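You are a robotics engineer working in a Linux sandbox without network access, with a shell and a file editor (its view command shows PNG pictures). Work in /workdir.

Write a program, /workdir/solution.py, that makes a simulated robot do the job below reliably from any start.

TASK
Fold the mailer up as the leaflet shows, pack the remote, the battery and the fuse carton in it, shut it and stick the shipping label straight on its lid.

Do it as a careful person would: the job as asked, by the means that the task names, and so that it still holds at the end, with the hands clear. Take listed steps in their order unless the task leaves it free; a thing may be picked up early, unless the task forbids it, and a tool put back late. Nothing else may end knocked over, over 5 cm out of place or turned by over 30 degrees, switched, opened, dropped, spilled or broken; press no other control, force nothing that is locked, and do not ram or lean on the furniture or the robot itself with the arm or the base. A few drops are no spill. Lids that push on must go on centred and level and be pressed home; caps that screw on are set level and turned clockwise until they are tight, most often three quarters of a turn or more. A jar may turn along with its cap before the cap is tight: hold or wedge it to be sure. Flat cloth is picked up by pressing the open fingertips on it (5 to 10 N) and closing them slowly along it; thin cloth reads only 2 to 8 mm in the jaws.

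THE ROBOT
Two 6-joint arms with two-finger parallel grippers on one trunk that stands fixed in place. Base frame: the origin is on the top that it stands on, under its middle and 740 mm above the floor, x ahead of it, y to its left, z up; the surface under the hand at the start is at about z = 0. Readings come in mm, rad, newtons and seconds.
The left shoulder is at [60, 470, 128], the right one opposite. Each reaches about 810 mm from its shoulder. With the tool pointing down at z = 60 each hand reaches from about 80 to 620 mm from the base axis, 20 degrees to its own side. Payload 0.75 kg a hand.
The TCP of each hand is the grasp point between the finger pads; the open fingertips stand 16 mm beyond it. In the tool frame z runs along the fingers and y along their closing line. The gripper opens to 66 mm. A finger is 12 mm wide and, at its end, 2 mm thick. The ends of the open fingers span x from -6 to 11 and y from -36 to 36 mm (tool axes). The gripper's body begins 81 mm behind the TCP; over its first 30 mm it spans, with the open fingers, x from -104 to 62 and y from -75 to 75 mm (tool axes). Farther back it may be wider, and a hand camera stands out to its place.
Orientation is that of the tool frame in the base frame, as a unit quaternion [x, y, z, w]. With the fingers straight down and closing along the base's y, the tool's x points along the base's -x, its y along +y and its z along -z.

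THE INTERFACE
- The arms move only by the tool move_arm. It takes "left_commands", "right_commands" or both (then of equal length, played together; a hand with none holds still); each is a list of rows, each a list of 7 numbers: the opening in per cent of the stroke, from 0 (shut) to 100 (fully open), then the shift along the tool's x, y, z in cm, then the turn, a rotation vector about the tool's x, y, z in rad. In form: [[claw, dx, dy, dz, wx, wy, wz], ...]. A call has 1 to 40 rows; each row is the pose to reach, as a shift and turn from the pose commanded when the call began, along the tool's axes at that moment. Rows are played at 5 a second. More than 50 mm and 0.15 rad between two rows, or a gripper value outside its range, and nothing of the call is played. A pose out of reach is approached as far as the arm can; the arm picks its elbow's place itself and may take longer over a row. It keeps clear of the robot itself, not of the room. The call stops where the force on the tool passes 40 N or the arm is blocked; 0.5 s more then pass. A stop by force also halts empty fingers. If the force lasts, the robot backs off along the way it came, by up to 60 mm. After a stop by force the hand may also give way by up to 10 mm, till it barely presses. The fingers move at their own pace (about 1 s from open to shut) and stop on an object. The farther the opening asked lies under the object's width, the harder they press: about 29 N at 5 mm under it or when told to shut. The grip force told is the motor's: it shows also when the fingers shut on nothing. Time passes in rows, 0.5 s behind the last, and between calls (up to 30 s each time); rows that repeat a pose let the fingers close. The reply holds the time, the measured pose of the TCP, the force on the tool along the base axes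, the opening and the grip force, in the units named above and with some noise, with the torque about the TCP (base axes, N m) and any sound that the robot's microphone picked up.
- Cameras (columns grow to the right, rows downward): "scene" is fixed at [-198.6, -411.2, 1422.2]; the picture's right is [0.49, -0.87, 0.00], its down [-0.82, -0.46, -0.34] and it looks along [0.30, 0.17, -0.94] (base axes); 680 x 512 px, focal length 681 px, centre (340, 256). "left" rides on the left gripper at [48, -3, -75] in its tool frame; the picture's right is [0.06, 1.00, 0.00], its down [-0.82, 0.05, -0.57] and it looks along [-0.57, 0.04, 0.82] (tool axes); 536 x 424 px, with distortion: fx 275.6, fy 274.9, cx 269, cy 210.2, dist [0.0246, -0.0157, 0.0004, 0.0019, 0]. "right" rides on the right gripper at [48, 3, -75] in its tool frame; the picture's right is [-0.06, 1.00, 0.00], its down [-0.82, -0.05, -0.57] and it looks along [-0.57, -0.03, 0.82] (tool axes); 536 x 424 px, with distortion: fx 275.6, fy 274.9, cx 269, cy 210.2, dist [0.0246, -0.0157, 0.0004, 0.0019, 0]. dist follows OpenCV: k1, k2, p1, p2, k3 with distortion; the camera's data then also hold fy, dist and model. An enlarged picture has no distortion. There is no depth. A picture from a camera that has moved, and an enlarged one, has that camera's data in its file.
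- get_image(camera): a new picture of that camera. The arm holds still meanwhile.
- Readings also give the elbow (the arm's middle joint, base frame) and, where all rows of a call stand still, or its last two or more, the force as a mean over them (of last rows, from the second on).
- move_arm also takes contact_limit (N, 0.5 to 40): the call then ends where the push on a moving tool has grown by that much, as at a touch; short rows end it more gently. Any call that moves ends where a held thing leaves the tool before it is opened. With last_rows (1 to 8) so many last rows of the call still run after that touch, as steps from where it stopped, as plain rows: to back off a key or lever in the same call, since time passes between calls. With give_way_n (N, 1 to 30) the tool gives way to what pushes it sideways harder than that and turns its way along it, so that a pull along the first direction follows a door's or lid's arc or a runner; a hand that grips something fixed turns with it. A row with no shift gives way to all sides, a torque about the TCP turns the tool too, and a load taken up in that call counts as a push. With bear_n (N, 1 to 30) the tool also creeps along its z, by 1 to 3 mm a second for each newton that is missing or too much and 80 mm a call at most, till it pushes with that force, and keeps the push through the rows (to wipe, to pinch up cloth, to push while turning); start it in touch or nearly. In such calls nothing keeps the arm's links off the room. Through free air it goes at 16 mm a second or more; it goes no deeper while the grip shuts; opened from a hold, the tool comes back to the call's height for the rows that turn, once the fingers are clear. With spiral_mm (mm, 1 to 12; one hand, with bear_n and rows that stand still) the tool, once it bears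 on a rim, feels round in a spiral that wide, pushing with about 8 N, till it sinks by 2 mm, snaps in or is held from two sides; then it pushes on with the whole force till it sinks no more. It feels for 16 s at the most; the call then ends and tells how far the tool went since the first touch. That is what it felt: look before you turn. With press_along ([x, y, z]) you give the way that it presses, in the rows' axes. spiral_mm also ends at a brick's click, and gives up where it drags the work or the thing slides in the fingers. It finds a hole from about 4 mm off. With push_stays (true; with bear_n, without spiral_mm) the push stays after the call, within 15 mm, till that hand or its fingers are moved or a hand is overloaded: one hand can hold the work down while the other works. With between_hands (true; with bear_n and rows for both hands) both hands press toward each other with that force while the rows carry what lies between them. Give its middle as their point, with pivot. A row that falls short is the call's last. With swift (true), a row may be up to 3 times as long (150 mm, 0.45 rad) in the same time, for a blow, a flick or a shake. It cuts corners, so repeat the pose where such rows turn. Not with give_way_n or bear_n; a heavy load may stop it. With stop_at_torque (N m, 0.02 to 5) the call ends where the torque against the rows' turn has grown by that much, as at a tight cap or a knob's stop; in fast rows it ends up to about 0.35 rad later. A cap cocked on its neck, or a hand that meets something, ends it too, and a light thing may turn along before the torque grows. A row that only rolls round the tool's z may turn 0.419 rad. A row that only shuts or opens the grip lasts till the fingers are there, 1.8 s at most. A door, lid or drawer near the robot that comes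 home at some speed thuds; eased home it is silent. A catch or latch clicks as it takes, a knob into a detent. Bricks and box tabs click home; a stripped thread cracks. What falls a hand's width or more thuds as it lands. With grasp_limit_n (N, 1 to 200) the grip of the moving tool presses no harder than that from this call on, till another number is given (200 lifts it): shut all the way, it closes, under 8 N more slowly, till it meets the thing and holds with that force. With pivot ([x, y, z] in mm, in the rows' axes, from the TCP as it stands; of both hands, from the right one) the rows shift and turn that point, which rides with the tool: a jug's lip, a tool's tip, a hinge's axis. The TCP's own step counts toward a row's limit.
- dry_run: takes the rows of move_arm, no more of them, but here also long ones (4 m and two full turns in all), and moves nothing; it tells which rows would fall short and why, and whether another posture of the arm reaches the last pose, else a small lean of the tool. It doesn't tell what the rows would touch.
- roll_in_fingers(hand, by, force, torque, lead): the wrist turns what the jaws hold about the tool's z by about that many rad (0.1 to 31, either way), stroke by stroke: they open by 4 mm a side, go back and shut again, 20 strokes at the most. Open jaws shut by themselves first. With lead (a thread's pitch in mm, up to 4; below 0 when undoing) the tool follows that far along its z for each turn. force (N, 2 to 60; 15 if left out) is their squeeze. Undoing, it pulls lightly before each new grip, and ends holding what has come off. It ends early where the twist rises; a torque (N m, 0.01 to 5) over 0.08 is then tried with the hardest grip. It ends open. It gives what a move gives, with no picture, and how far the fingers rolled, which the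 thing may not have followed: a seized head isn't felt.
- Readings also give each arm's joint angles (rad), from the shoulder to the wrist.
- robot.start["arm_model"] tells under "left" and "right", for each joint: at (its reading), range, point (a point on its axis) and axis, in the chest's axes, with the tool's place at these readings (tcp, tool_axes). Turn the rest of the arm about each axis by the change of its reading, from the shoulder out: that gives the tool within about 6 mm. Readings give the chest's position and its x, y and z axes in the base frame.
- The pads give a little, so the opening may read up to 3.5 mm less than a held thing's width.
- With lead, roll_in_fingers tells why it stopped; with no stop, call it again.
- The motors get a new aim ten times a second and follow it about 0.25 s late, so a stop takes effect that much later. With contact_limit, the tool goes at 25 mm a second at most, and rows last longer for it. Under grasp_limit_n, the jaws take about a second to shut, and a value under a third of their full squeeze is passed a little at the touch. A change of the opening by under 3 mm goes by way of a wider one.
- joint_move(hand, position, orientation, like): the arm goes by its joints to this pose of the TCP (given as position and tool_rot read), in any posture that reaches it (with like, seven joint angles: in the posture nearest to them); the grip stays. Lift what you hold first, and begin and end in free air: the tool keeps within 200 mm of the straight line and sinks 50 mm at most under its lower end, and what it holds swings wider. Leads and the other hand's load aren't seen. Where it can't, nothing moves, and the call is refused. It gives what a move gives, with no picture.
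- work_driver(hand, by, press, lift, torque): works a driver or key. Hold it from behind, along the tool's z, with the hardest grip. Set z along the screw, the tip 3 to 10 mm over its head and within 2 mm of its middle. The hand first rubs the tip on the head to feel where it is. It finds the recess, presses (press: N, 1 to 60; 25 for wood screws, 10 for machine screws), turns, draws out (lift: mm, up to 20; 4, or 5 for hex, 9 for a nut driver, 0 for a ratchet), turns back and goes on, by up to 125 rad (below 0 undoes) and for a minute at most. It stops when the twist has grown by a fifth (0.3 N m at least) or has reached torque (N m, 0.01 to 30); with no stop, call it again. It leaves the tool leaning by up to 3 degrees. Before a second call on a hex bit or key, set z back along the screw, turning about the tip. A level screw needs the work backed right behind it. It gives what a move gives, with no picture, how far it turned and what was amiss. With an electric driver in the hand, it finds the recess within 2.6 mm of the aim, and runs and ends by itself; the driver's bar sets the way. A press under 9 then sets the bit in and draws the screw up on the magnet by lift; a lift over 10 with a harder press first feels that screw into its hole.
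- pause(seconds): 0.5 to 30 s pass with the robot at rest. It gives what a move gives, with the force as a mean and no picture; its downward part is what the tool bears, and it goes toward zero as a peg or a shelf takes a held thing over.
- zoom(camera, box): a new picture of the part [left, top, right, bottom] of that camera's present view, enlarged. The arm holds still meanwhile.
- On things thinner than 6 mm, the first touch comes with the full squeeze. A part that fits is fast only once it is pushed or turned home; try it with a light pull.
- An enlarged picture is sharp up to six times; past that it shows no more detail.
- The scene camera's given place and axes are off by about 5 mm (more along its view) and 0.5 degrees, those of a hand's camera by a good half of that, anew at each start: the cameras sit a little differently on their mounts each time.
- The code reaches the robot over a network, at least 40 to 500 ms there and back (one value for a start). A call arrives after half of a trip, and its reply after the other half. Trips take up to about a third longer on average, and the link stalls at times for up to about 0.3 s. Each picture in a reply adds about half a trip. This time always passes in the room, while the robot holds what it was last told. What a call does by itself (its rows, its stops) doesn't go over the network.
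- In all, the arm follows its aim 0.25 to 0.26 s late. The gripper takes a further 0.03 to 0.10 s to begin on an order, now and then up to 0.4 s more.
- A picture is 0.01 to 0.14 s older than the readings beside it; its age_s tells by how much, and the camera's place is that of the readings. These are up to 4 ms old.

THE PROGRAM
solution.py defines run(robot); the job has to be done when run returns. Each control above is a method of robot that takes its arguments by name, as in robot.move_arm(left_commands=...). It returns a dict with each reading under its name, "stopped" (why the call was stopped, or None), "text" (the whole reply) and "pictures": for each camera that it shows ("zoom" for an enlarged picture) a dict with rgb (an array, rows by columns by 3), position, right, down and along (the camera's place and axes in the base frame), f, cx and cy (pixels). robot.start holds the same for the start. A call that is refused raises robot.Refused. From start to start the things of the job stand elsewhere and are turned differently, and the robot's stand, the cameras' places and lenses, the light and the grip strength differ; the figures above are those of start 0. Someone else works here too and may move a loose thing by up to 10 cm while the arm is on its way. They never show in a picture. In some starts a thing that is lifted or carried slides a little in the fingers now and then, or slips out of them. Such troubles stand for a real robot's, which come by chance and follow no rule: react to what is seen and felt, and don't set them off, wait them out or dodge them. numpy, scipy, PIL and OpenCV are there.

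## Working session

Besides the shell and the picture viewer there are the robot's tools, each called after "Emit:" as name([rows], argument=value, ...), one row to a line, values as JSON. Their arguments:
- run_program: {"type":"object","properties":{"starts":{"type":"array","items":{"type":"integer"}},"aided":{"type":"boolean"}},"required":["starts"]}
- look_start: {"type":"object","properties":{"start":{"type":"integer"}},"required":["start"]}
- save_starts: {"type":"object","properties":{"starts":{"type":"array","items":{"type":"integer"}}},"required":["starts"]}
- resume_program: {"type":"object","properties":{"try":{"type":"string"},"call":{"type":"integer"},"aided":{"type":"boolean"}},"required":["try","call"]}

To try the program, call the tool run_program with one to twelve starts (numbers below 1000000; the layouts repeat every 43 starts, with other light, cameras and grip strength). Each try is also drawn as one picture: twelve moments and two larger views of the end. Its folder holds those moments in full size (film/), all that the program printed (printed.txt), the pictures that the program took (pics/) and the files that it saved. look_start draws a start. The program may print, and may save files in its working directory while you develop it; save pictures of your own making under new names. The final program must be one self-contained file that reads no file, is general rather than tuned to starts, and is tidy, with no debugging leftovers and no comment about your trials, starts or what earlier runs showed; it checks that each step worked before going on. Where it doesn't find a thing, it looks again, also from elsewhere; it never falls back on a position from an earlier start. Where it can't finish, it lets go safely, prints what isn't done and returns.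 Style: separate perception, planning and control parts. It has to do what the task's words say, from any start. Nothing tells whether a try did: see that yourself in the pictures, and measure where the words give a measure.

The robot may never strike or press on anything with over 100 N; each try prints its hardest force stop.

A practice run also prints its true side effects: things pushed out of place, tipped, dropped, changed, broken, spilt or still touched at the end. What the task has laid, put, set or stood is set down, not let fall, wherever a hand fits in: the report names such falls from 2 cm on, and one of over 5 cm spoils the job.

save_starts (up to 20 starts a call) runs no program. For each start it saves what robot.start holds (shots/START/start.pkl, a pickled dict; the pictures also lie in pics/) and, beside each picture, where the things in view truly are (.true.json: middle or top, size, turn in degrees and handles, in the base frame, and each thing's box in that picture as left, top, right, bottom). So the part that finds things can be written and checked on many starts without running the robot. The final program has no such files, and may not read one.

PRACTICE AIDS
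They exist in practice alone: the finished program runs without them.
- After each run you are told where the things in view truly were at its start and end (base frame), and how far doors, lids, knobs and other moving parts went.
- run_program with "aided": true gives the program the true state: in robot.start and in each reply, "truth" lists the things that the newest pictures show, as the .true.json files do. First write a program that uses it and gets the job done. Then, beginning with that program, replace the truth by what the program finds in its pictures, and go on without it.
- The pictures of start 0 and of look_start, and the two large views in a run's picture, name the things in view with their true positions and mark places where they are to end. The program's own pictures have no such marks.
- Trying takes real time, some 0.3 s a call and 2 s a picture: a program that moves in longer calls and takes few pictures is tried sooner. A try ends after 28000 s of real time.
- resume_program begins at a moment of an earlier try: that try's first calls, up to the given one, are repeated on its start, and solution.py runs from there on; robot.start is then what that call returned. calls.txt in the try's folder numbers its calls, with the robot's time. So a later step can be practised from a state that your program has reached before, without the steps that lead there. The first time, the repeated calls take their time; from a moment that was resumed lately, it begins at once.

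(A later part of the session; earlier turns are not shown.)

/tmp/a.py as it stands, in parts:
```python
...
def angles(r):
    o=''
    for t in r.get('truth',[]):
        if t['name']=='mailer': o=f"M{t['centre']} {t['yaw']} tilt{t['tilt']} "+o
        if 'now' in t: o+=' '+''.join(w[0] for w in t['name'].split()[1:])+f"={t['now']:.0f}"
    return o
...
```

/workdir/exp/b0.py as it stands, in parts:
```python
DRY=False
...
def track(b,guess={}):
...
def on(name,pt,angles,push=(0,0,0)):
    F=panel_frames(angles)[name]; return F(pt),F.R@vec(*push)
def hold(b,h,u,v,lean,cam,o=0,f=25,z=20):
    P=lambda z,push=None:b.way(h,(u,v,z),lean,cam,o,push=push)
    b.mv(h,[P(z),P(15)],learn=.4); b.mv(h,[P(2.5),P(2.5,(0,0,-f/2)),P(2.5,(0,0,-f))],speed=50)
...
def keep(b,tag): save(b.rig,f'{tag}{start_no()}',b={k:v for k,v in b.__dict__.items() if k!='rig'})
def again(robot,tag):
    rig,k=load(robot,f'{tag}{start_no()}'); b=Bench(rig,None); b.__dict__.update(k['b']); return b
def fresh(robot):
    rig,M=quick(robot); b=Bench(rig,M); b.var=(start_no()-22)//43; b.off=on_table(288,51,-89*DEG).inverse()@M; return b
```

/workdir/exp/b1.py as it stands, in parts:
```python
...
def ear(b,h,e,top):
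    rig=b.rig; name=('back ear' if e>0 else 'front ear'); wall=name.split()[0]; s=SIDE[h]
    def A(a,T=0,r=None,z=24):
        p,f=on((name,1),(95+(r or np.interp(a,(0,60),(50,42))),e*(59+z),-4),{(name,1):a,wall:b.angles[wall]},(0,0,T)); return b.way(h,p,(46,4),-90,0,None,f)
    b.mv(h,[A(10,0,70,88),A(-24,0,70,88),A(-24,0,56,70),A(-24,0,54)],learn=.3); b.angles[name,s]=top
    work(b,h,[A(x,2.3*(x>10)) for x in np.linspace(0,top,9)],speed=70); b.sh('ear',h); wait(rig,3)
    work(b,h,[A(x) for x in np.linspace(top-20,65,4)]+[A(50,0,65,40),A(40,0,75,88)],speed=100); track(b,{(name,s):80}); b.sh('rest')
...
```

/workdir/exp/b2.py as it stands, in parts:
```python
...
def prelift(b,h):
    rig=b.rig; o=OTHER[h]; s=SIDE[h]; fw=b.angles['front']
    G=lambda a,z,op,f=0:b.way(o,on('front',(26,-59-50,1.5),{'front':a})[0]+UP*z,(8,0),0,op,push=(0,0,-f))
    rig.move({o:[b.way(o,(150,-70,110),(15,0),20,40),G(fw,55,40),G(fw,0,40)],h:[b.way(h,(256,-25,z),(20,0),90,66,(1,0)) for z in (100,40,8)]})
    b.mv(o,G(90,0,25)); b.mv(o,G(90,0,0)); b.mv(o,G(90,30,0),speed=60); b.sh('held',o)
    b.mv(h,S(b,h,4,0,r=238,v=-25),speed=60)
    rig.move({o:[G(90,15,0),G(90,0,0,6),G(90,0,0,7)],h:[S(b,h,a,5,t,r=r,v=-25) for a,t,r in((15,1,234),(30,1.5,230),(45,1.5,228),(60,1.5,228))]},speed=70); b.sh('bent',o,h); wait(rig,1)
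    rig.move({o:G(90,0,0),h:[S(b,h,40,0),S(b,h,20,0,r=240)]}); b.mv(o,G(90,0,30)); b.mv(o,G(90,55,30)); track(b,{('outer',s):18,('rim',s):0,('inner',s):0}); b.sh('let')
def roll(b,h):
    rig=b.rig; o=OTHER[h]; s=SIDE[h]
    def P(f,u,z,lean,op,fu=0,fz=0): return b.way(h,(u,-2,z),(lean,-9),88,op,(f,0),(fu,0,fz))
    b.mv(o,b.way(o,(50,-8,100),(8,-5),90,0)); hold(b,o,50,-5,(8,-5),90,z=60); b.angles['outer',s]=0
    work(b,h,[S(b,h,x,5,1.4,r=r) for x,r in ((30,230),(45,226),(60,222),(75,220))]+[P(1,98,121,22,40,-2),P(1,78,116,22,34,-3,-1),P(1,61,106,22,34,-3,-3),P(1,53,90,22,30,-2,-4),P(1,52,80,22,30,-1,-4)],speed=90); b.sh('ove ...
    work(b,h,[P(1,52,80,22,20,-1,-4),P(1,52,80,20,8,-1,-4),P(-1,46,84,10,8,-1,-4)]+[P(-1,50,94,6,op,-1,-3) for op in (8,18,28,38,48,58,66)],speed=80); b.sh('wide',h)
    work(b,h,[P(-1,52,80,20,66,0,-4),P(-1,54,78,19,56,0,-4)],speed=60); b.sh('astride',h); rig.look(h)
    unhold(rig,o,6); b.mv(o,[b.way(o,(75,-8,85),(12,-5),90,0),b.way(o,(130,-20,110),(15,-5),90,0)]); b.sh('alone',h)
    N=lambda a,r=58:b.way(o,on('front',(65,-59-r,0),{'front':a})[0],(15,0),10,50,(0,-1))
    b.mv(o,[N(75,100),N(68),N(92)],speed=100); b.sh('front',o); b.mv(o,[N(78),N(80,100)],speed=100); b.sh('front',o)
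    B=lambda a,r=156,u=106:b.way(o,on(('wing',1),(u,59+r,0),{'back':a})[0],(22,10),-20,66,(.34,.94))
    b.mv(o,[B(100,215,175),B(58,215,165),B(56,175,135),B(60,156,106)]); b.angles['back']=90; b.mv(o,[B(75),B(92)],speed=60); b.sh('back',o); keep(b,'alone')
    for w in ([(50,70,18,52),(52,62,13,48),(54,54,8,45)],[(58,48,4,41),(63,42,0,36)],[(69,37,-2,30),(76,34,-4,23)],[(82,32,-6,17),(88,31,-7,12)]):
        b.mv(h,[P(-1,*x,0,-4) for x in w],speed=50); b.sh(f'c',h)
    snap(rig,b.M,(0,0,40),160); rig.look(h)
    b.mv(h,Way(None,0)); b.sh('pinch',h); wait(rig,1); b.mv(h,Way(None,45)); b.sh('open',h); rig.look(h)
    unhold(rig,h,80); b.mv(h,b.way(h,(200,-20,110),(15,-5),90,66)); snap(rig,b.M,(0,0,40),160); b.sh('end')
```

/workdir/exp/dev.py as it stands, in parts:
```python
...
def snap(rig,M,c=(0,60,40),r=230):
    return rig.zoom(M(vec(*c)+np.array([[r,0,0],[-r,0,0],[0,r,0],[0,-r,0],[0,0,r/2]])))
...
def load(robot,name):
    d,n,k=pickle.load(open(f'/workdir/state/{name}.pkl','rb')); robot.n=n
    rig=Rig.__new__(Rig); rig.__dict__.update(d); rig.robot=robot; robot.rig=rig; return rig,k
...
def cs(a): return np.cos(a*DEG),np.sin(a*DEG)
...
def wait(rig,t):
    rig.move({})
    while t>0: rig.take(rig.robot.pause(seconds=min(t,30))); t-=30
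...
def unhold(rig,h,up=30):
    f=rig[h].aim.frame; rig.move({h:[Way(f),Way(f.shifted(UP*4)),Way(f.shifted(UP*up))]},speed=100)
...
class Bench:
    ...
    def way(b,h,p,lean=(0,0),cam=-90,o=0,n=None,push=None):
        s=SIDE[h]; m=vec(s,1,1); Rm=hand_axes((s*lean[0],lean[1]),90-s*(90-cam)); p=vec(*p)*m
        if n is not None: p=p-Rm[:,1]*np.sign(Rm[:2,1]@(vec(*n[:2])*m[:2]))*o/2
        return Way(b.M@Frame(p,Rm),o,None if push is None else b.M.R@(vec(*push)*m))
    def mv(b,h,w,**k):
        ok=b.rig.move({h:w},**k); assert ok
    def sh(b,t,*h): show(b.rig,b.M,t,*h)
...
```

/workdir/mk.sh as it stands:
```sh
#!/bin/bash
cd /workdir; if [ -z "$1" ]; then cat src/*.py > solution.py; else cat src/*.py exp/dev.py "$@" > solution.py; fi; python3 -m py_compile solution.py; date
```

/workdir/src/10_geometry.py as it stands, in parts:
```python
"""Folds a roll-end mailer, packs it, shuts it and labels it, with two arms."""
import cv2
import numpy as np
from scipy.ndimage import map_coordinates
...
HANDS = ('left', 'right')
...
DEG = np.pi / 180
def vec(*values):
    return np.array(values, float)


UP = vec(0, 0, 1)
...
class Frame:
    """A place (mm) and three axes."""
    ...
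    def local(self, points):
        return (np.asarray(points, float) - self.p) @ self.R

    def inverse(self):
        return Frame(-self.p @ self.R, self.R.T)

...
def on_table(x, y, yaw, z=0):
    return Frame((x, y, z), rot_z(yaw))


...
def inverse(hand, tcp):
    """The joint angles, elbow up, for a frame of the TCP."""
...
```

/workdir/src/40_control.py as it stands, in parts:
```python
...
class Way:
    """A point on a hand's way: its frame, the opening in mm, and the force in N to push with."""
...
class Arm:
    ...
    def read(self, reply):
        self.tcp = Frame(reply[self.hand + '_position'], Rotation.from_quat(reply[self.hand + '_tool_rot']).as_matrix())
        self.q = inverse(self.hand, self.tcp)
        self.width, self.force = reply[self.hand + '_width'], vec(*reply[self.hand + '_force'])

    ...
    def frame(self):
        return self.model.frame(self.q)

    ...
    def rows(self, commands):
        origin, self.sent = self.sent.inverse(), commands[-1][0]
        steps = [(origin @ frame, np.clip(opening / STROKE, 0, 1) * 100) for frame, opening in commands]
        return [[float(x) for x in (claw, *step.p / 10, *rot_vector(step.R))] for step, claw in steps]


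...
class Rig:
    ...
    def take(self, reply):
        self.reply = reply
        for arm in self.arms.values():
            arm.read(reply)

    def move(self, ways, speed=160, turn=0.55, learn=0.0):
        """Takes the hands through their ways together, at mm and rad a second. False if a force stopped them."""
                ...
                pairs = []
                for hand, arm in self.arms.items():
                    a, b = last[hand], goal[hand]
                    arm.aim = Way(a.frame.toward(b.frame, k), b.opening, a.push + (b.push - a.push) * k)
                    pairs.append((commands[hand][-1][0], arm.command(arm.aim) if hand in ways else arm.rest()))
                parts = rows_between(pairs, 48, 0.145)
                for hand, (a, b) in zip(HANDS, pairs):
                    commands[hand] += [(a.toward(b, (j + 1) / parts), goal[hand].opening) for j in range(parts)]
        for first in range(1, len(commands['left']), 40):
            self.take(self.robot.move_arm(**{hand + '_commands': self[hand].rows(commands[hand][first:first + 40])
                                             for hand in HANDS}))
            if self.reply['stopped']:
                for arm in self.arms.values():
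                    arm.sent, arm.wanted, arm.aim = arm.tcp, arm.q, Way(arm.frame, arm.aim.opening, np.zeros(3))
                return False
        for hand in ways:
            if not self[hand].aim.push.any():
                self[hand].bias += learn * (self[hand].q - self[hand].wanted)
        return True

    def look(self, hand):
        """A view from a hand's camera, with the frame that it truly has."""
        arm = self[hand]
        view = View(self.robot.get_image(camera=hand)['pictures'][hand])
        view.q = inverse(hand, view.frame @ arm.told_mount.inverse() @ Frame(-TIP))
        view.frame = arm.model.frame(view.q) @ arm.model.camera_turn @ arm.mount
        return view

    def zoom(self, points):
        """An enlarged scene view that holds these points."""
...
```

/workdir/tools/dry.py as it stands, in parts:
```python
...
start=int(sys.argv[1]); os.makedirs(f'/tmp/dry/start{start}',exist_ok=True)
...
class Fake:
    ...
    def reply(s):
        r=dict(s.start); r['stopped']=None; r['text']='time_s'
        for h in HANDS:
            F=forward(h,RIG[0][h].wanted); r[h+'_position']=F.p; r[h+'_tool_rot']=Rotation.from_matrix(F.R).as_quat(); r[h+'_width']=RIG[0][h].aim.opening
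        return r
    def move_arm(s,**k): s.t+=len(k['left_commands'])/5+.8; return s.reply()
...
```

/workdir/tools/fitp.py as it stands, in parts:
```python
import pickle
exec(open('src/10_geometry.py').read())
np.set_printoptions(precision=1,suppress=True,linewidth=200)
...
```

View /workdir/runs/024_start65/film.png

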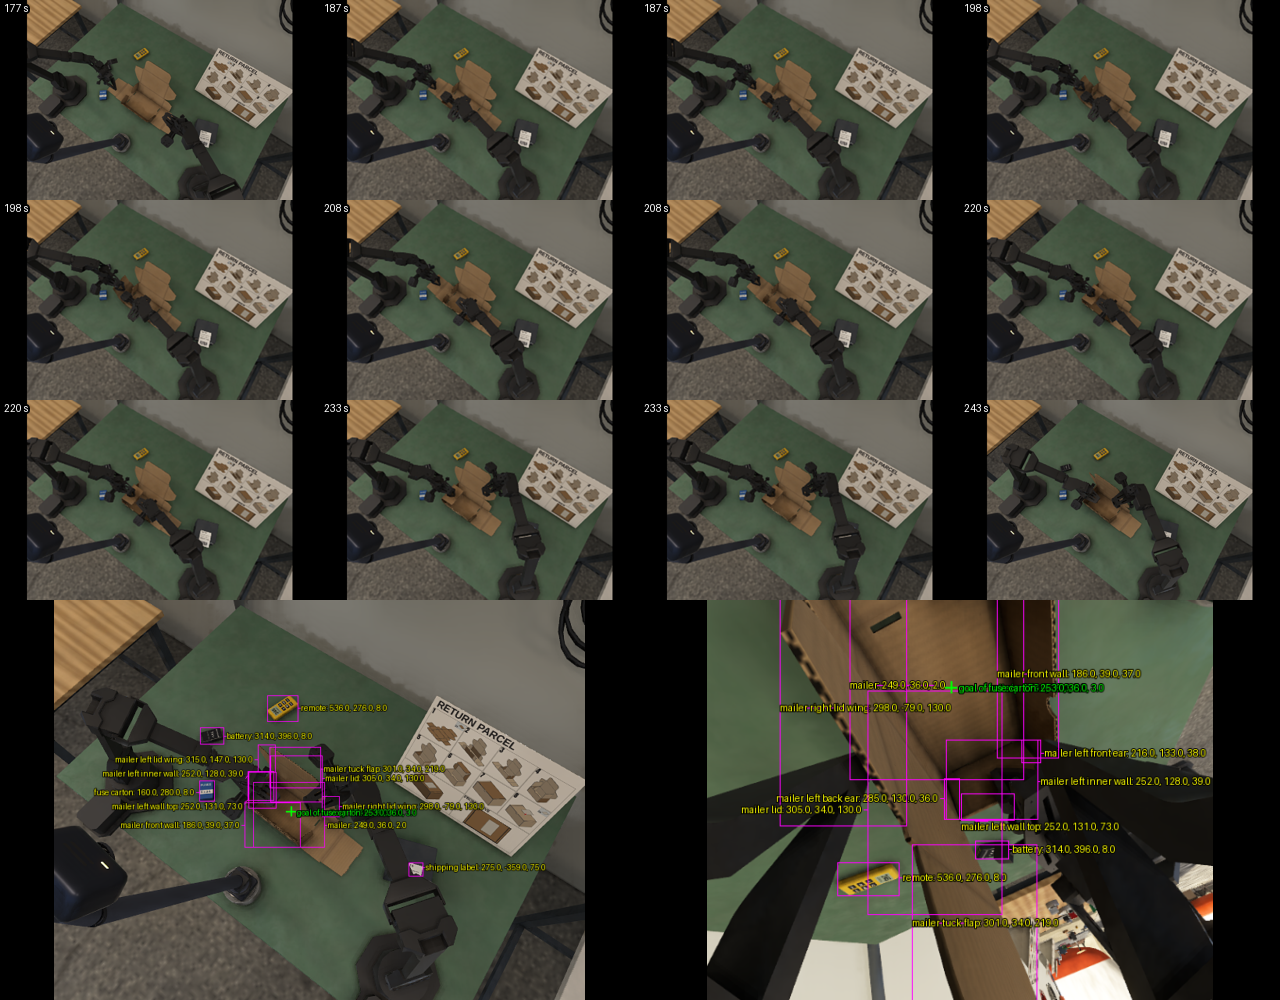

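```bash
cd /workdir && python3 - <<'E'
import re
p='src/40_control.py'; s=open(p).read()
old=s[s.index("        for first in range(1, len(commands['left']), 40):"):s.index("        for hand in ways:\n            if not self[hand].aim.push.any():")]
new='''        first = 1
        while first < len(commands['left']):
            self.take(self.robot.move_arm(**{hand + '_commands': self[hand].rows(commands[hand][first:first + 40])
                                             for hand in HANDS}))
            if not self.reply['stopped']:
                first += 40
                continue
            for arm in self.arms.values():
                arm.sent = arm.tcp
            if 'left the tool' not in self.reply['text']:
                for arm in self.arms.values():
                    arm.wanted, arm.aim = arm.q, Way(arm.frame, arm.aim.opening, np.zeros(3))
                return False
            row = re.search(r'stopped in row (\\d+)', self.reply['text'])
            first += max(1, int(row[1]) - 1) if row else 40
'''
s=s.replace(old,new); open(p,'w').write(s)
p='src/10_geometry.py'; s=open(p).read(); s=s.replace('import cv2\n','import re\n\nimport cv2\n',1); open(p,'w').write(s)
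p='exp/b2.py'; s=open(p).read()
i=s.index("    N=lambda a,r=58"); 
s=s[:i]+'''    N=lambda a,r=58:b.way(o,on('front',(65,-59-r,0),{'front':a})[0],(15,0),10,50,(0,-1))
    B=lambda a,r=156,u=106:b.way(o,on(('wing',1),(u,59+r,0),{'back':a})[0],(22,10),-20,66,(.34,.94))
    if first:
        b.mv(o,[N(75,100),N(68),N(92)],speed=100); b.mv(o,[N(78),N(80,100)],speed=100); b.sh('front',o)
        b.mv(o,[B(100,215,175),B(58,215,165),B(56,175,135),B(60,156,106)]); b.angles['back']=90; b.mv(o,[B(75),B(92)],speed=60); b.sh('back',o)
    for w in ([(50,70,18,52),(52,62,13,48),(54,54,8,45),(58,48,4,41),(63,42,0,36)],[(69,37,-2,30),(76,34,-4,23)],[(82,32,-6,17),(88,31,-7,12)]):
        b.mv(h,[P(-1,*x,0,-4) for x in w],speed=50); b.sh(f'c',h)
    b.mv(h,Way(None,0)); b.sh('pinch',h); b.mv(h,Way(None,45)); b.sh('open',h); rig.look(h)
    if first: b.mv(o,[B(78),B(76,175,135),B(76,215,165),B(100,215,185)]); b.mv(o,b.way(o,(200,-20,130),(15,-5),-20,66))
    unhold(rig,h,80); b.mv(h,b.way(h,(200,-20,110),(15,-5),90,66)); snap(rig,b.M,(0,0,40),160); track(b,{('inner',s):90,'back':88,'front':88}); b.sh('end')
'''
s=s.replace("def roll(b,h):","def roll(b,h,first=True):")
open(p,'w').write(s)
E
cat > exp/m.py <<'E'
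def main(robot):
    if robot.start['time_s']>1:
        b=again(robot,'ears'); rig=b.rig; prelift(b,L); roll(b,L); keep(b,'half'); assert b.angles['inner',-1]>80
        h,o=R,L
        rig.move({h:[b.way(h,(225,-10,130),(25,4),-90,0),b.way(h,(170,0,100),(46,4),-90,0)],o:[b.way(o,(190,-20,110),(25,-5),90,0),b.way(o,(20,-8,100),(8,-5),90,0)]})
        hold(b,o,8,-6,(8,-5),90,z=60); ear(b,h,1,145); unhold(rig,o,90); b.mv(o,b.way(o,(200,-20,110),(25,-5),90,0))
        prelift(b,R); roll(b,R,False); keep(b,'box')
    else: label_test(fresh(robot))
def label_test(b):
    rig=b.rig; snapL=lambda:rig.zoom(vec(275,-359,75)+np.array([[90,0,0],[-90,0,0],[0,90,0],[0,-90,0]]))
    b.M=on_table(275,-359,-71*DEG,75)@Frame(b.off.p*0)
    def lab(t):
        print(t,[(x['name'],x['centre'],x['yaw'],x.get('tilt'),x.get('size')) for x in rig.robot.truth if 'label' in x['name']],rig[R].width,rig[R].force)
    for p,lean,cam in (((0,-30,90),(0,0),90),((70,-30,40),(45,0),90),((70,-30,10),(75,0),90)):
        b.mv(R,b.way(R,p,lean,cam,66),learn=.4); v=rig.look(R); lab('look')
    snapL(); lab('z'); print(b.off.p,b.off.yaw)
    if not DRY: rig.robot.zoom(camera='right',box=[140,100,400,330])
E
./mk.sh exp/b[012].py exp/m.py; python3 tools/dry.py 22 2>&1 | grep -v '^$' | tail; python3 - <<'E'
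import json,glob
for f in glob.glob('/workdir/shots/22/pics/*scene.true.json'):
    d=json.load(open(f)); 
    for t in (d if isinstance(d,list) else d.get('things',d)):
        if 'label' in str(t) or 'inside' in str(t): print(t)
E
```

```text
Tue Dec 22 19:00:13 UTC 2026
#1 label_test: b.mv(R,b.way(R,p,lean,cam,66),learn=.4); v=rig.loo ->  rq5 -2.95..0.85
look [] 66 [-0.1  0.5  0.6]
look [] 66 [-0.1  0.5  0.6]
look [] 66 [-0.1  0.5  0.6]
z [] 66 [-0.1  0.5  0.6]
[ 7.  -0.9  0. ] -0.01029948503291098
real 0 s
sim time 23
{'name': 'mailer inside', 'top': [292.0, 51.0, 3.0], 'size': [152.0, 91.0], 'yaw': -89.0}
{'name': 'shipping label', 'centre': [275.0, -359.0, 75.0], 'size': [58.0, 80.0, 0.0], 'yaw': -71.0, 'tilt': 0, 'foot_top_z': [75.0, 76.0], 'box': [461, 326, 477, 367]}
```

```bash
cd /workdir && python3 - <<'E'
s=open('exp/m.py').read(); s=s[:s.index('def label_test')]+'''def label_test(b):
    rig=b.rig; snapL=lambda:rig.zoom(vec(275,-359,75)+np.array([[90,0,0],[-90,0,0],[0,90,0],[0,-90,0]]))
    M0=b.M; Wd=b.M@on_table(288,51,-89*DEG).inverse(); b.M=Wd@on_table(275,-359,-71*DEG,75)
    def lab(t):
        print(t,[(b.M.local(Wd(x['centre'])),x['yaw'],x.get('tilt'),x.get('foot_top_z')) for x in rig.robot.truth if 'label' in x['name']],b.M.local(rig[R].frame.p),rig[R].width,rig[R].force)
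    az,inc=[(-90,60),(-22,14),(-60,35)][b.var]; n=vec(*cs(az))
    G=lambda p,o,f=None,inc=inc:b.way(R,p,n*(90-inc),az+90 if b.var!=1 else az-90,o,f)
    if b.var==0:
        b.mv(R,G((0,-40,90),66),learn=.4); rig.look(R)
        b.mv(R,G((0,-50,-16),60,n),learn=.4); rig.look(R); lab('front')
        b.mv(R,G((0,-30,-14),60,n),speed=40); rig.look(R)
        b.mv(R,[G((0,-28,-7),50,n),G((0,-24,0),40,n),G((0,-20,4),30,n)],speed=30); rig.look(R); lab('bent')
        b.mv(R,[G((0,-20,4),o,n) for o in (22,14,7,0,0)]); lab('shut')
        b.mv(R,G((0,-10,25),0),speed=40); snapL(); lab('peel')
        b.mv(R,G((0,15,70),0),speed=40)
    else:
        p=vec(15,-30,0) if b.var==1 else vec(15,-27,0); d=vec(*n*cs(inc)[0],cs(inc)[1])
        b.mv(R,G(p+d*50+UP*60,40),learn=.4); rig.look(R)
        b.mv(R,G(p+vec(*n,0)*35,40),learn=.4); rig.look(R); lab('front')
        b.mv(R,G(p,40),speed=40,learn=.4); rig.look(R); b.mv(R,G(p,0)); rig.look(R); lab('shut')
        b.mv(R,G(p+(0,0,15),0),speed=40); rig.look(R); snapL(); lab('peel')
        b.mv(R,G(p+(0,15,60),0),speed=40)
    rig.look(R); snapL(); lab('off')
    b.M=M0; n=vec(1,0); az=0
    rig.move({R:G((60,0,130),0),L:b.way(L,(-10,-50,150),(40,-45),60,66)}); rig.look(L); lab('shown')
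    if b.var!=1:
        b.mv(L,b.way(L,(50,-50,60),(40,-35),60,66))
        b.mv(R,G((60,0,50),0,None,45)); rig.look(L); lab('50')
        b.mv(R,G((66,0,30),0,None,45),speed=40); rig.look(L); lab('30')
        b.mv(R,G((72,0,8),0,None,40),speed=40); rig.look(L); lab('8')
        b.mv(R,[G((72,0,8),o,n,40) for o in (8,16,24)]); rig.look(L); lab('open')
        b.mv(R,G((102,0,12),24,n,40),speed=30); rig.look(L); lab('away')
    else:
        b.mv(R,G((60,0,130),40)); wait(rig,2); rig.look(L); lab('open')
'''
open('exp/m.py','w').write(s)
E
./mk.sh exp/b[012].py exp/m.py; for s in 22 65 108; do python3 tools/dry.py $s 2>&1 | grep '^#\|sim\|Error'; done
```

```text
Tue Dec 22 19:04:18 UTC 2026
#11 label_test: b.mv(R,G((60,0,50),0,None,45)); rig.look(L); lab(' ->  rq5 -3.11..3.13 rjump 6.24
#12 label_test: b.mv(R,G((66,0,30),0,None,45),speed=40); rig.look( ->  rq5 2.97..3.06
#13 label_test: b.mv(R,G((72,0,8),0,None,40),speed=40); rig.look(L ->  rlow 8
#14 label_test: b.mv(R,[G((72,0,8),o,n,40) for o in (8,16,24)]); r ->  rlow 11
#15 label_test: b.mv(R,G((102,0,12),24,n,40),speed=30); rig.look(L ->  rlow 18
sim time 43
sim time 22
#7 label_test: rig.move({R:G((60,0,130),0),L:b.way(L,(-10,-50,150 ->  rq5 2.95..3.16
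#9 label_test: b.mv(R,G((60,0,50),0,None,45)); rig.look(L); lab(' ->  rq5 3.07..3.13
#10 label_test: b.mv(R,G((66,0,30),0,None,45),speed=40); rig.look( ->  rq5 2.99..3.09
#11 label_test: b.mv(R,G((72,0,8),0,None,40),speed=40); rig.look(L ->  rlow 8
#12 label_test: b.mv(R,[G((72,0,8),o,n,40) for o in (8,16,24)]); r ->  rlow 11
#13 label_test: b.mv(R,G((102,0,12),24,n,40),speed=30); rig.look(L ->  rlow 18
sim time 32
```

```bash
cd /workdir && python3 - <<'E'
s=open('exp/m.py').read()
s=s.replace("b.M=M0; n=vec(1,0); az=0","b.M=M0@on_table(0,0,-25*DEG); n=vec(1,0); az=0").replace("None,40)","None,48)").replace("n,40)","n,48)").replace("None,45)","None,48)")
open('exp/m.py','w').write(s)
E
./mk.sh exp/b[012].py exp/m.py; for s in 22 65 108; do python3 tools/dry.py $s 2>&1 | grep '^#\|sim\|Error'; done
```

```text
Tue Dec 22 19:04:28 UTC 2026
#8 label_test: rig.move({R:G((60,0,130),0),L:b.way(L,(-10,-50,150 ->  lq4 0.12..1.67
#10 label_test: b.mv(L,b.way(L,(50,-50,60),(40,-35),60,66)) ->  lq3 -3.02..3.10 lq4 0.11..0.55 ljump 6.12
#11 label_test: b.mv(R,G((60,0,50),0,None,48)); rig.look(L); lab(' ->  rq4 0.10..0.49
#12 label_test: b.mv(R,G((66,0,30),0,None,48),speed=40); rig.look( ->  rq4 0.03..0.08
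#13 label_test: b.mv(R,G((72,0,8),0,None,48),speed=40); rig.look(L ->  rq4 -0.02..0.00 rjump 1.38
#14 label_test: b.mv(R,[G((72,0,8),o,n,48) for o in (8,16,24)]); r ->  rq4 -0.02..-0.01 rjump 0.83
#15 label_test: b.mv(R,G((102,0,12),24,n,48),speed=30); rig.look(L ->  rq4 -0.02..-0.01 rjump 0.37
sim time 44
#8 label_test: rig.move({R:G((60,0,130),0),L:b.way(L,(-10,-50,150 ->  rq3 -3.09..1.01 lq4 0.12..1.70
#9 label_test: b.mv(R,G((60,0,130),40)); wait(rig,2); rig.look(L) ->  rq3 -3.09..-3.09
sim time 29
#8 label_test: rig.move({R:G((60,0,130),0),L:b.way(L,(-10,-50,150 ->  rq4 -0.00..1.08 rq5 -3.09..3.13 rjump 6.22 lq4 0.12..1.70
#10 label_test: b.mv(L,b.way(L,(50,-50,60),(40,-35),60,66)) ->  lq3 -3.04..3.08 lq4 0.11..0.55 ljump 6.12
#11 label_test: b.mv(R,G((60,0,50),0,None,48)); rig.look(L); lab(' ->  rq4 0.03..0.11
#12 label_test: b.mv(R,G((66,0,30),0,None,48),speed=40); rig.look( ->  rq4 0.04..0.08
#13 label_test: b.mv(R,G((72,0,8),0,None,48),speed=40); rig.look(L ->  rq4 -0.01..0.01 rjump 1.10
#14 label_test: b.mv(R,[G((72,0,8),o,n,48) for o in (8,16,24)]); r ->  rq4 -0.01..0.00 rjump 0.51
#15 label_test: b.mv(R,G((102,0,12),24,n,48),speed=30); rig.look(L ->  rq4 -0.01..-0.00
sim time 51
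```

```bash
cd /workdir && python3 - <<'E'
s=open('exp/m.py').read()
s=s.replace("b.M=M0@on_table(0,0,-25*DEG);","b.M=M0; L1=b.way(L,(10,10,100),(25,20),-10,66); L2=b.way(L,(10,10,20),(25,20),-10,66); b.M=M0@on_table(50,60,-80*DEG);").replace("L:b.way(L,(-10,-50,150),(40,-45),60,66)","L:L1").replace("b.way(L,(50,-50,60),(40,-35),60,66)","L2")
open('exp/m.py','w').write(s)
E
./mk.sh exp/b[012].py exp/m.py; for s in 22 65 108; do python3 tools/dry.py $s 2>&1 | grep '^#\|sim\|Error'; done
```

```text
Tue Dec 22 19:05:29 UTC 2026
sim time 28
#8 label_test: rig.move({R:G((60,0,130),0),L:L1}); rig.look(L); l ->  HANDS 10
sim time 27
sim time 39
```

Emit:
resume_program(try="020_start65", call=73, aided=true)

```text
start 65: the program ran to its end; ended at 254 s after 36 calls; force stops 0; side effects: none; picture: runs/025_start65/film.png
truly, at the start (base frame, mm): mailer middle [288.0, 51.0, 2.0], turned -89.0 degrees; remote middle [536.0, 276.0, 8.0], turned 75.0 degrees; mailer inside top [292.0, 51.0, 3.0], turned -89.0 degrees; battery middle [314.0, 396.0, 8.0], turned -126.0 degrees; fuse carton middle [160.0, 280.0, 8.0], turned -49.0 degrees; shipping label middle [275.0, -359.0, 75.0], turned -71.0 degrees; mailer right back ear middle [384.0, -69.0, 2.0], turned to 0.0 degrees (shut 90.0, open 0.0); mailer right outer wall middle [291.0, -83.0, 2.0], turned to -0.0 degrees (shut 90.0, open 0.0); mailer back wall middle [383.0, 53.0, 2.0], turned to -0.0 degrees (shut 90.0, open 0.0); mailer right wall top middle [292.0, -122.0, 2.0], turned to 0.0 degrees (shut 90.0, open 0.0); mailer right lid wing middle [478.0, -59.0, 2.0], turned to 0.0 degrees (shut 90.0, open 0.0); mailer right inner wall middle [293.0, -160.0, 2.0], turned to 0.0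 degrees (shut 90.0, open 0.0); mailer lid middle [476.0, 55.0, 2.0], turned to -0.0 degrees (shut 90.0, open 0.0); mailer right front ear middle [198.0, -72.0, 2.0], turned to -0.0 degrees (shut 90.0, open 0.0); mailer front wall middle [194.0, 49.0, 2.0], turned to 0.0 degrees (shut 90.0, open 0.0); mailer left back ear middle [379.0, 174.0, 2.0], turned to 0.0 degrees (shut 90.0, open 0.0)
truly, at the end (base frame, mm): mailer middle [217.0, 41.0, 2.0], turned -86.0 degrees; remote middle [536.0, 276.0, 8.0], turned 75.0 degrees; mailer inside top [221.0, 41.0, 3.0], turned -86.0 degrees; battery middle [314.0, 396.0, 8.0], turned -126.0 degrees; fuse carton middle [160.0, 280.0, 8.0], turned -49.0 degrees; shipping label middle [275.0, -359.0, 75.0], turned -71.0 degrees; mailer left wall top middle [207.0, 185.0, 59.0], turned to 43.6 degrees (shut 90.0, open 0.0); mailer left inner wall middle [209.0, 154.0, 80.0], turned to 57.2 degrees (shut 90.0, open 0.0); mailer left lid wing middle [313.0, 161.0, 122.0], turned to -12.3 degrees (shut 90.0, open 0.0); mailer left outer wall middle [208.0, 162.0, 29.0], turned to 49.8 degrees (shut 90.0, open 0.0); mailer left back ear middle [255.0, 141.0, 42.0], turned to 85.6 degrees (shut 90.0, open 0.0); mailer right lid wing middle [320.0, -66.0, 124.0], turned to 5.7 degrees (shut 90.0, open 0.0); mailer right inner wall middle [231.0, -170.0, 2.0], turned to 0.1 degrees (shut 90.0, open 0.0); mailer left front ear middle [172.0, 137.0, 39.0], turned to 81.4 degrees (shut 90.0, open 0.0); mailer right wall top middle [228.0, -131.0, 2.0], turned to 0.2 degrees (shut 90.0, open 0.0); mailer right front ear middle [185.0, -62.0, 39.0], turned to 78.6 degrees (shut 90.0, open 0.0)
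truly, parts that move: mailer right back ear turns from 90 (shut) to 0 (open) degrees: 0 at the start, -1.1 to 0 on the way, -1.1 at the end; mailer right outer wall turns from 90 (shut) to 0 (open) degrees: -0 at the start, -0 to -0 on the way, 0 at the end; mailer back wall turns from 90 (shut) to 0 (open) degrees: -0 at the start, -0 to 85.5 on the way, 69.7 at the end; mailer right wall top turns from 90 (shut) to 0 (open) degrees: 0 at the start, 0 to 0.2 on the way, 0.2 at the end; mailer right lid wing turns from 90 (shut) to 0 (open) degrees: 0 at the start, 0 to 7.4 on the way, 5.7 at the end; mailer right inner wall turns from 90 (shut) to 0 (open) degrees: 0 at the start, 0 to 0.1 on the way, 0.1 at the end; mailer lid turns from 90 (shut) to 0 (open) degrees: -0 at the start, -0 to 6 on the way, 0.3 at the end; mailer right front ear turns from 90 (shut) to 0 (open) degrees: -0 at the start, -0 to 79.2 on the way, 78.6 at the end
3 rlw=6 tf=-1
#101 pinch: l[-89.9 -4.5 33.7] e[ 4. -2.2 2. ] F[-4 -4 2] w9 | M[247, 35, 2] -92 t0 fw=83 lbe=90 lfe=90 liw=110 llw=-12 low=90 lwt=70 l=6 rlw=7 tf=-1
#102 open: l[-92.2 -4.  31.9] e[ 1.8 -1.7 0.2] F[-2 -2 0] w45 | M[244, 49, 2] -96 t0 bw=86 fw=83 lbe=89 lfe=89 liw=84 llw=-12 low=88 lwt=63 rlw=6 tf=-1
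#109 end: | M[217, 41, 2] -86 t0 lbe=86 lfe=81 liw=57 llw=-12 low=50 lwt=44 rfe=79 rlw=6
SAVED half65 at call 109
ASSERT ); roll(b,L); keep(b,'half'); assert b.angles['inner',-1]>80
real 303 s
```

Emit:
run_program(starts=[22,65,108], aided=true)

```text
start 22: the program ran to its end; ended at 28 s after 27 calls; force stops 0; side effects: none; picture: runs/026_start22/film.png
truly, at the start (base frame, mm): mailer middle [288.0, 51.0, 2.0], turned -89.0 degrees; remote middle [536.0, 276.0, 8.0], turned 75.0 degrees; mailer inside top [292.0, 51.0, 3.0], turned -89.0 degrees; battery middle [314.0, 396.0, 8.0], turned -126.0 degrees; fuse carton middle [160.0, 280.0, 8.0], turned -49.0 degrees; shipping label middle [275.0, -359.0, 75.0], turned -71.0 degrees; mailer right back ear middle [384.0, -69.0, 2.0], turned to 0.0 degrees (shut 90.0, open 0.0); mailer right outer wall middle [291.0, -83.0, 2.0], turned to -0.0 degrees (shut 90.0, open 0.0); mailer right wall top middle [292.0, -122.0, 2.0], turned to 0.0 degrees (shut 90.0, open 0.0); mailer back wall middle [383.0, 53.0, 2.0], turned to -0.0 degrees (shut 90.0, open 0.0); mailer right inner wall middle [293.0, -160.0, 2.0], turned to 0.0 degrees (shut 90.0, open 0.0); mailer right lid wing middle [478.0, -59.0, 2.0], turned to 0.0 degrees (shut 90.0, open 0.0); mailer right front ear middle [198.0, -72.0, 2.0], turned to -0.0 degrees (shut 90.0, open 0.0); mailer lid middle [476.0, 55.0, 2.0], turned to -0.0 degrees (shut 90.0, open 0.0); mailer front wall middle [194.0, 49.0, 2.0], turned to 0.0 degrees (shut 90.0, open 0.0); mailer left inner wall middle [284.0, 262.0, 2.0], turned to 0.0 degrees (shut 90.0, open 0.0)
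truly, at the end (base frame, mm): mailer middle [285.0, 50.0, 2.0], turned -89.0 degrees; remote middle [536.0, 276.0, 8.0], turned 75.0 degrees; mailer inside top [289.0, 50.0, 3.0], turned -89.0 degrees; battery middle [314.0, 396.0, 8.0], turned -126.0 degrees; fuse carton middle [160.0, 280.0, 8.0], turned -49.0 degrees; shipping label middle [295.0, -10.0, 3.0], turned -79.0 degrees; mailer right outer wall middle [286.0, -84.0, 2.0], turned to 0.0 degrees (shut 90.0, open 0.0); mailer right front ear middle [193.0, -72.0, 2.0], turned to 0.0 degrees (shut 90.0, open 0.0); mailer back wall middle [380.0, 52.0, 2.0], turned to -0.0 degrees (shut 90.0, open 0.0); mailer front wall middle [191.0, 49.0, 2.0], turned to 0.1 degrees (shut 90.0, open 0.0); mailer right wall top middle [287.0, -122.0, 2.0], turned to -0.0 degrees (shut 90.0, open 0.0); mailer left outer wall middle [283.0, 184.0, 2.0], turned to -0.0 degrees (shut 90.0, open 0.0); mailer left back ear middle [377.0, 173.0, 2.0], turned to 0.0 degrees (shut 90.0, open 0.0); mailer right back ear middle [379.0, -70.0, 2.0], turned to 0.0 degrees (shut 90.0, open 0.0); mailer right inner wall middle [287.0, -161.0, 2.0], turned to -0.0 degrees (shut 90.0, open 0.0); mailer left front ear middle [190.0, 171.0, 2.0], turned to 0.0 degrees (shut 90.0, open 0.0)
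truly, parts that move: mailer right back ear turns from 90 (shut) to 0 (open) degrees: 0 at the start, 0 to 0 on the way, 0 at the end; mailer right outer wall turns from 90 (shut) to 0 (open) degrees: -0 at the start, -0 to -0 on the way, 0 at the end; mailer right wall top turns from 90 (shut) to 0 (open) degrees: 0 at the start, 0 to 0 on the way, -0 at the end; mailer back wall turns from 90 (shut) to 0 (open) degrees: -0 at the start, -0 to -0 on the way, -0 at the end; mailer right inner wall turns from 90 (shut) to 0 (open) degrees: 0 at the start, 0 to 0 on the way, -0 at the end; mailer right lid wing turns from 90 (shut) to 0 (open) degrees: 0 at the start, 0 to 0 on the way, 0 at the end; mailer right front ear turns from 90 (shut) to 0 (open) degrees: -0 at the start, -0 to -0 on the way, 0 at the end; mailer lid turns from 90 (shut) to 0 (open) degrees: -0 at the start, -0 to -0 on the way, -0 at the end
128.6] 0.2 [-1.  -7.7 -1.9]
50 [(array([45.8,  0.3, 34. ]), -79.0, 50, [3.0, 64.0])] [57.2  0.2 48.2] 0.2 [0.8 3.1 2.2]
30 [(array([45. ,  1.5, 23. ]), -79.0, 28, [3.0, 44.0])] [64.   1.1 28. ] 0.2 [0.1 2.7 3. ]
8 [(array([46.9,  1.1, 13. ]), -79.0, 0, [3.0, 23.0])] [68.3  0.8  7.6] 0.2 [-0.7  1.6  6. ]
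open [(array([48.9,  0.7, 11. ]), -79.0, 0, [3.0, 20.0])] [61.6  1.  13.3] 24.0 [-1.4 -2.1 -3.3]
away [(array([55.2,  1.6,  3. ]), -79.0, 0, [3.0, 4.0])] [90.5  0.6 14.5] 24.0 [ 0.6  7.1 -3.8]
real 133 s

start 65: the program ran to its end; ended at 32 s after 21 calls; force stops 0; side effects: return label is still touched; picture: runs/026_start65/film.png
truly, at the start (base frame, mm): mailer middle [288.0, 51.0, 2.0], turned -89.0 degrees; remote middle [536.0, 276.0, 8.0], turned 75.0 degrees; mailer inside top [292.0, 51.0, 3.0], turned -89.0 degrees; battery middle [314.0, 396.0, 8.0], turned -126.0 degrees; fuse carton middle [160.0, 280.0, 8.0], turned -49.0 degrees; shipping label middle [275.0, -359.0, 75.0], turned -71.0 degrees; mailer right back ear middle [384.0, -69.0, 2.0], turned to 0.0 degrees (shut 90.0, open 0.0); mailer right outer wall middle [291.0, -83.0, 2.0], turned to -0.0 degrees (shut 90.0, open 0.0); mailer back wall middle [383.0, 53.0, 2.0], turned to -0.0 degrees (shut 90.0, open 0.0); mailer right wall top middle [292.0, -122.0, 2.0], turned to 0.0 degrees (shut 90.0, open 0.0); mailer right lid wing middle [478.0, -59.0, 2.0], turned to 0.0 degrees (shut 90.0, open 0.0); mailer right inner wall middle [293.0, -160.0, 2.0], turned to 0.0 degrees (shut 90.0, open 0.0); mailer lid middle [476.0, 55.0, 2.0], turned to -0.0 degrees (shut 90.0, open 0.0); mailer right front ear middle [198.0, -72.0, 2.0], turned to -0.0 degrees (shut 90.0, open 0.0); mailer front wall middle [194.0, 49.0, 2.0], turned to 0.0 degrees (shut 90.0, open 0.0); mailer left back ear middle [379.0, 174.0, 2.0], turned to 0.0 degrees (shut 90.0, open 0.0)
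truly, at the end (base frame, mm): mailer middle [288.0, 51.0, 2.0], turned -89.0 degrees; remote middle [536.0, 276.0, 8.0], turned 75.0 degrees; mailer inside top [292.0, 51.0, 3.0], turned -89.0 degrees; battery middle [314.0, 396.0, 8.0], turned -126.0 degrees; fuse carton middle [160.0, 280.0, 8.0], turned -49.0 degrees; shipping label middle [286.0, -18.0, 81.0], turned -76.0 degrees; mailer back wall middle [383.0, 53.0, 2.0], turned to -0.0 degrees (shut 90.0, open 0.0); mailer right outer wall middle [291.0, -83.0, 2.0], turned to -0.0 degrees (shut 90.0, open 0.0); mailer front wall middle [194.0, 49.0, 2.0], turned to 0.0 degrees (shut 90.0, open 0.0); mailer right front ear middle [198.0, -72.0, 2.0], turned to -0.0 degrees (shut 90.0, open 0.0); mailer left outer wall middle [286.0, 185.0, 2.0], turned to -0.0 degrees (shut 90.0, open 0.0); mailer left back ear middle [379.0, 174.0, 2.0], turned to 0.0 degrees (shut 90.0, open 0.0); mailer right wall top middle [292.0, -122.0, 2.0], turned to 0.0 degrees (shut 90.0, open 0.0); mailer right back ear middle [384.0, -69.0, 2.0], turned to 0.0 degrees (shut 90.0, open 0.0); mailer left front ear middle [193.0, 170.0, 2.0], turned to -0.0 degrees (shut 90.0, open 0.0); mailer left wall top middle [285.0, 224.0, 2.0], turned to 0.0 degrees (shut 90.0, open 0.0)
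truly, parts that move: mailer right back ear turns from 90 (shut) to 0 (open) degrees: 0 at the start, 0 to 0 on the way, 0 at the end; mailer right outer wall turns from 90 (shut) to 0 (open) degrees: -0 at the start, -0 to -0 on the way, -0 at the end; mailer back wall turns from 90 (shut) to 0 (open) degrees: -0 at the start, -0 to -0 on the way, -0 at the end; mailer right wall top turns from 90 (shut) to 0 (open) degrees: 0 at the start, 0 to 0 on the way, 0 at the end; mailer right lid wing turns from 90 (shut) to 0 (open) degrees: 0 at the start, 0 to 0 on the way, 0 at the end; mailer right inner wall turns from 90 (shut) to 0 (open) degrees: 0 at the start, 0 to 0 on the way, 0 at the end; mailer lid turns from 90 (shut) to 0 (open) degrees: -0 at the start, -0 to -0 on the way, -0 at the end; mailer right front ear turns from 90 (shut) to 0 (open) degrees: -0 at the start, -0 to -0 on the way, -0 at the end
10. ]), -70.0, 14, [75.0, 95.0]), (array([ -0.2,  42.4, -37. ]), -71.0, 0, [0.0, 75.0])] [ 14.6 -30.3  15.1] 0.0 [ 0.6 -0.3 -4.7]
off [(array([ 3.9, 14.5, 50. ]), -69.0, 21, [111.0, 139.0]), (array([ -0.2,  42.4, -37. ]), -71.0, 0, [0.0, 75.0])] [ 16.4 -14.3  59.3] 0.0 [-0.8 -0.4 -4.2]
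shown [(array([ 36.2,  19.5, 124. ]), -144.0, 21, [109.0, 139.0])] [ 60.7  -2.2 134.4] 0.0 [-0.6  6.8 -1.9]
open [(array([57.3,  7.3, 82. ]), -86.0, 77, [34.0, 129.0])] [ 60.6  -2.2 135.2] 40.0 [ 0.3 -1.4 -0.1]
real 131 s

start 108: the program ran to its end; ended at 35 s after 28 calls; force stops 0; side effects: none; picture: runs/026_start108/film.png
truly, at the start (base frame, mm): mailer middle [288.0, 51.0, 2.0], turned -89.0 degrees; remote middle [536.0, 276.0, 8.0], turned 75.0 degrees; mailer inside top [292.0, 51.0, 3.0], turned -89.0 degrees; battery middle [314.0, 396.0, 8.0], turned -126.0 degrees; fuse carton middle [160.0, 280.0, 8.0], turned -49.0 degrees; mailer right back ear middle [384.0, -69.0, 2.0], turned to 0.0 degrees (shut 90.0, open 0.0); mailer right outer wall middle [291.0, -83.0, 2.0], turned to -0.0 degrees (shut 90.0, open 0.0); mailer right wall top middle [292.0, -122.0, 2.0], turned to 0.0 degrees (shut 90.0, open 0.0); mailer back wall middle [383.0, 53.0, 2.0], turned to -0.0 degrees (shut 90.0, open 0.0); mailer right inner wall middle [293.0, -160.0, 2.0], turned to 0.0 degrees (shut 90.0, open 0.0); mailer right lid wing middle [478.0, -59.0, 2.0], turned to 0.0 degrees (shut 90.0, open 0.0); mailer right front ear middle [198.0, -72.0, 2.0], turned to -0.0 degrees (shut 90.0, open 0.0); mailer lid middle [476.0, 55.0, 2.0], turned to -0.0 degrees (shut 90.0, open 0.0); mailer front wall middle [194.0, 49.0, 2.0], turned to 0.0 degrees (shut 90.0, open 0.0); mailer left inner wall middle [284.0, 262.0, 2.0], turned to 0.0 degrees (shut 90.0, open 0.0); mailer left wall top middle [285.0, 224.0, 2.0], turned to 0.0 degrees (shut 90.0, open 0.0)
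truly, at the end (base frame, mm): mailer middle [288.0, 51.0, 2.0], turned -89.0 degrees; remote middle [536.0, 276.0, 8.0], turned 75.0 degrees; mailer inside top [292.0, 51.0, 3.0], turned -89.0 degrees; battery middle [314.0, 396.0, 8.0], turned -126.0 degrees; fuse carton middle [160.0, 280.0, 8.0], turned -49.0 degrees; shipping label middle [275.0, -359.0, 75.0], turned -71.0 degrees; mailer back wall middle [383.0, 53.0, 2.0], turned to -0.0 degrees (shut 90.0, open 0.0); mailer right front ear middle [198.0, -72.0, 2.0], turned to -0.0 degrees (shut 90.0, open 0.0); mailer front wall middle [194.0, 49.0, 2.0], turned to 0.0 degrees (shut 90.0, open 0.0); mailer left outer wall middle [286.0, 185.0, 2.0], turned to -0.0 degrees (shut 90.0, open 0.0); mailer left back ear middle [379.0, 174.0, 2.0], turned to 0.0 degrees (shut 90.0, open 0.0); mailer right outer wall middle [291.0, -83.0, 2.0], turned to -0.0 degrees (shut 90.0, open 0.0); mailer left front ear middle [193.0, 170.0, 2.0], turned to -0.0 degrees (shut 90.0, open 0.0); mailer right back ear middle [384.0, -69.0, 2.0], turned to 0.0 degrees (shut 90.0, open 0.0); mailer left wall top middle [285.0, 224.0, 2.0], turned to 0.0 degrees (shut 90.0, open 0.0); mailer lid middle [476.0, 55.0, 2.0], turned to -0.0 degrees (shut 90.0, open 0.0)
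truly, parts that move: mailer right back ear turns from 90 (shut) to 0 (open) degrees: 0 at the start, 0 to 0 on the way, 0 at the end; mailer right outer wall turns from 90 (shut) to 0 (open) degrees: -0 at the start, -0 to -0 on the way, -0 at the end; mailer right wall top turns from 90 (shut) to 0 (open) degrees: 0 at the start, 0 to 0 on the way, 0 at the end; mailer back wall turns from 90 (shut) to 0 (open) degrees: -0 at the start, -0 to -0 on the way, -0 at the end; mailer right inner wall turns from 90 (shut) to 0 (open) degrees: 0 at the start, 0 to 0 on the way, 0 at the end; mailer right lid wing turns from 90 (shut) to 0 (open) degrees: 0 at the start, 0 to 0 on the way, 0 at the end; mailer right front ear turns from 90 (shut) to 0 (open) degrees: -0 at the start, -0 to -0 on the way, -0 at the end; mailer lid turns from 90 (shut) to 0 (open) degrees: -0 at the start, -0 to -0 on the way, -0 at the end
7.4  -5.9  91.5] 0.2 [-0.5  1.4  3.2]
8 [(array([141.4, 340.3,  75. ]), -71.0, 0, [75.0, 76.0])] [191.    1.3  69.2] 0.2 [-0.5  1.1  2.9]
open [(array([141.4, 340.3,  75. ]), -71.0, 0, [75.0, 76.0])] [186.5  -9.8  81.6] 24.0 [-0.3 -1.6 -2.3]
   >> 27 ["right hand out of reach, approached as far as the arm can: row 5 (row 5: the arm would meet the robot's body; short by 7.0 mm and 0.0 rad)"]
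away [(array([141.4, 340.3,  75. ]), -71.0, 0, [75.0, 76.0])] [201.7  -1.4  76.3] 24.0 [ 0.5  6.6 -1.6]
real 117 s
```

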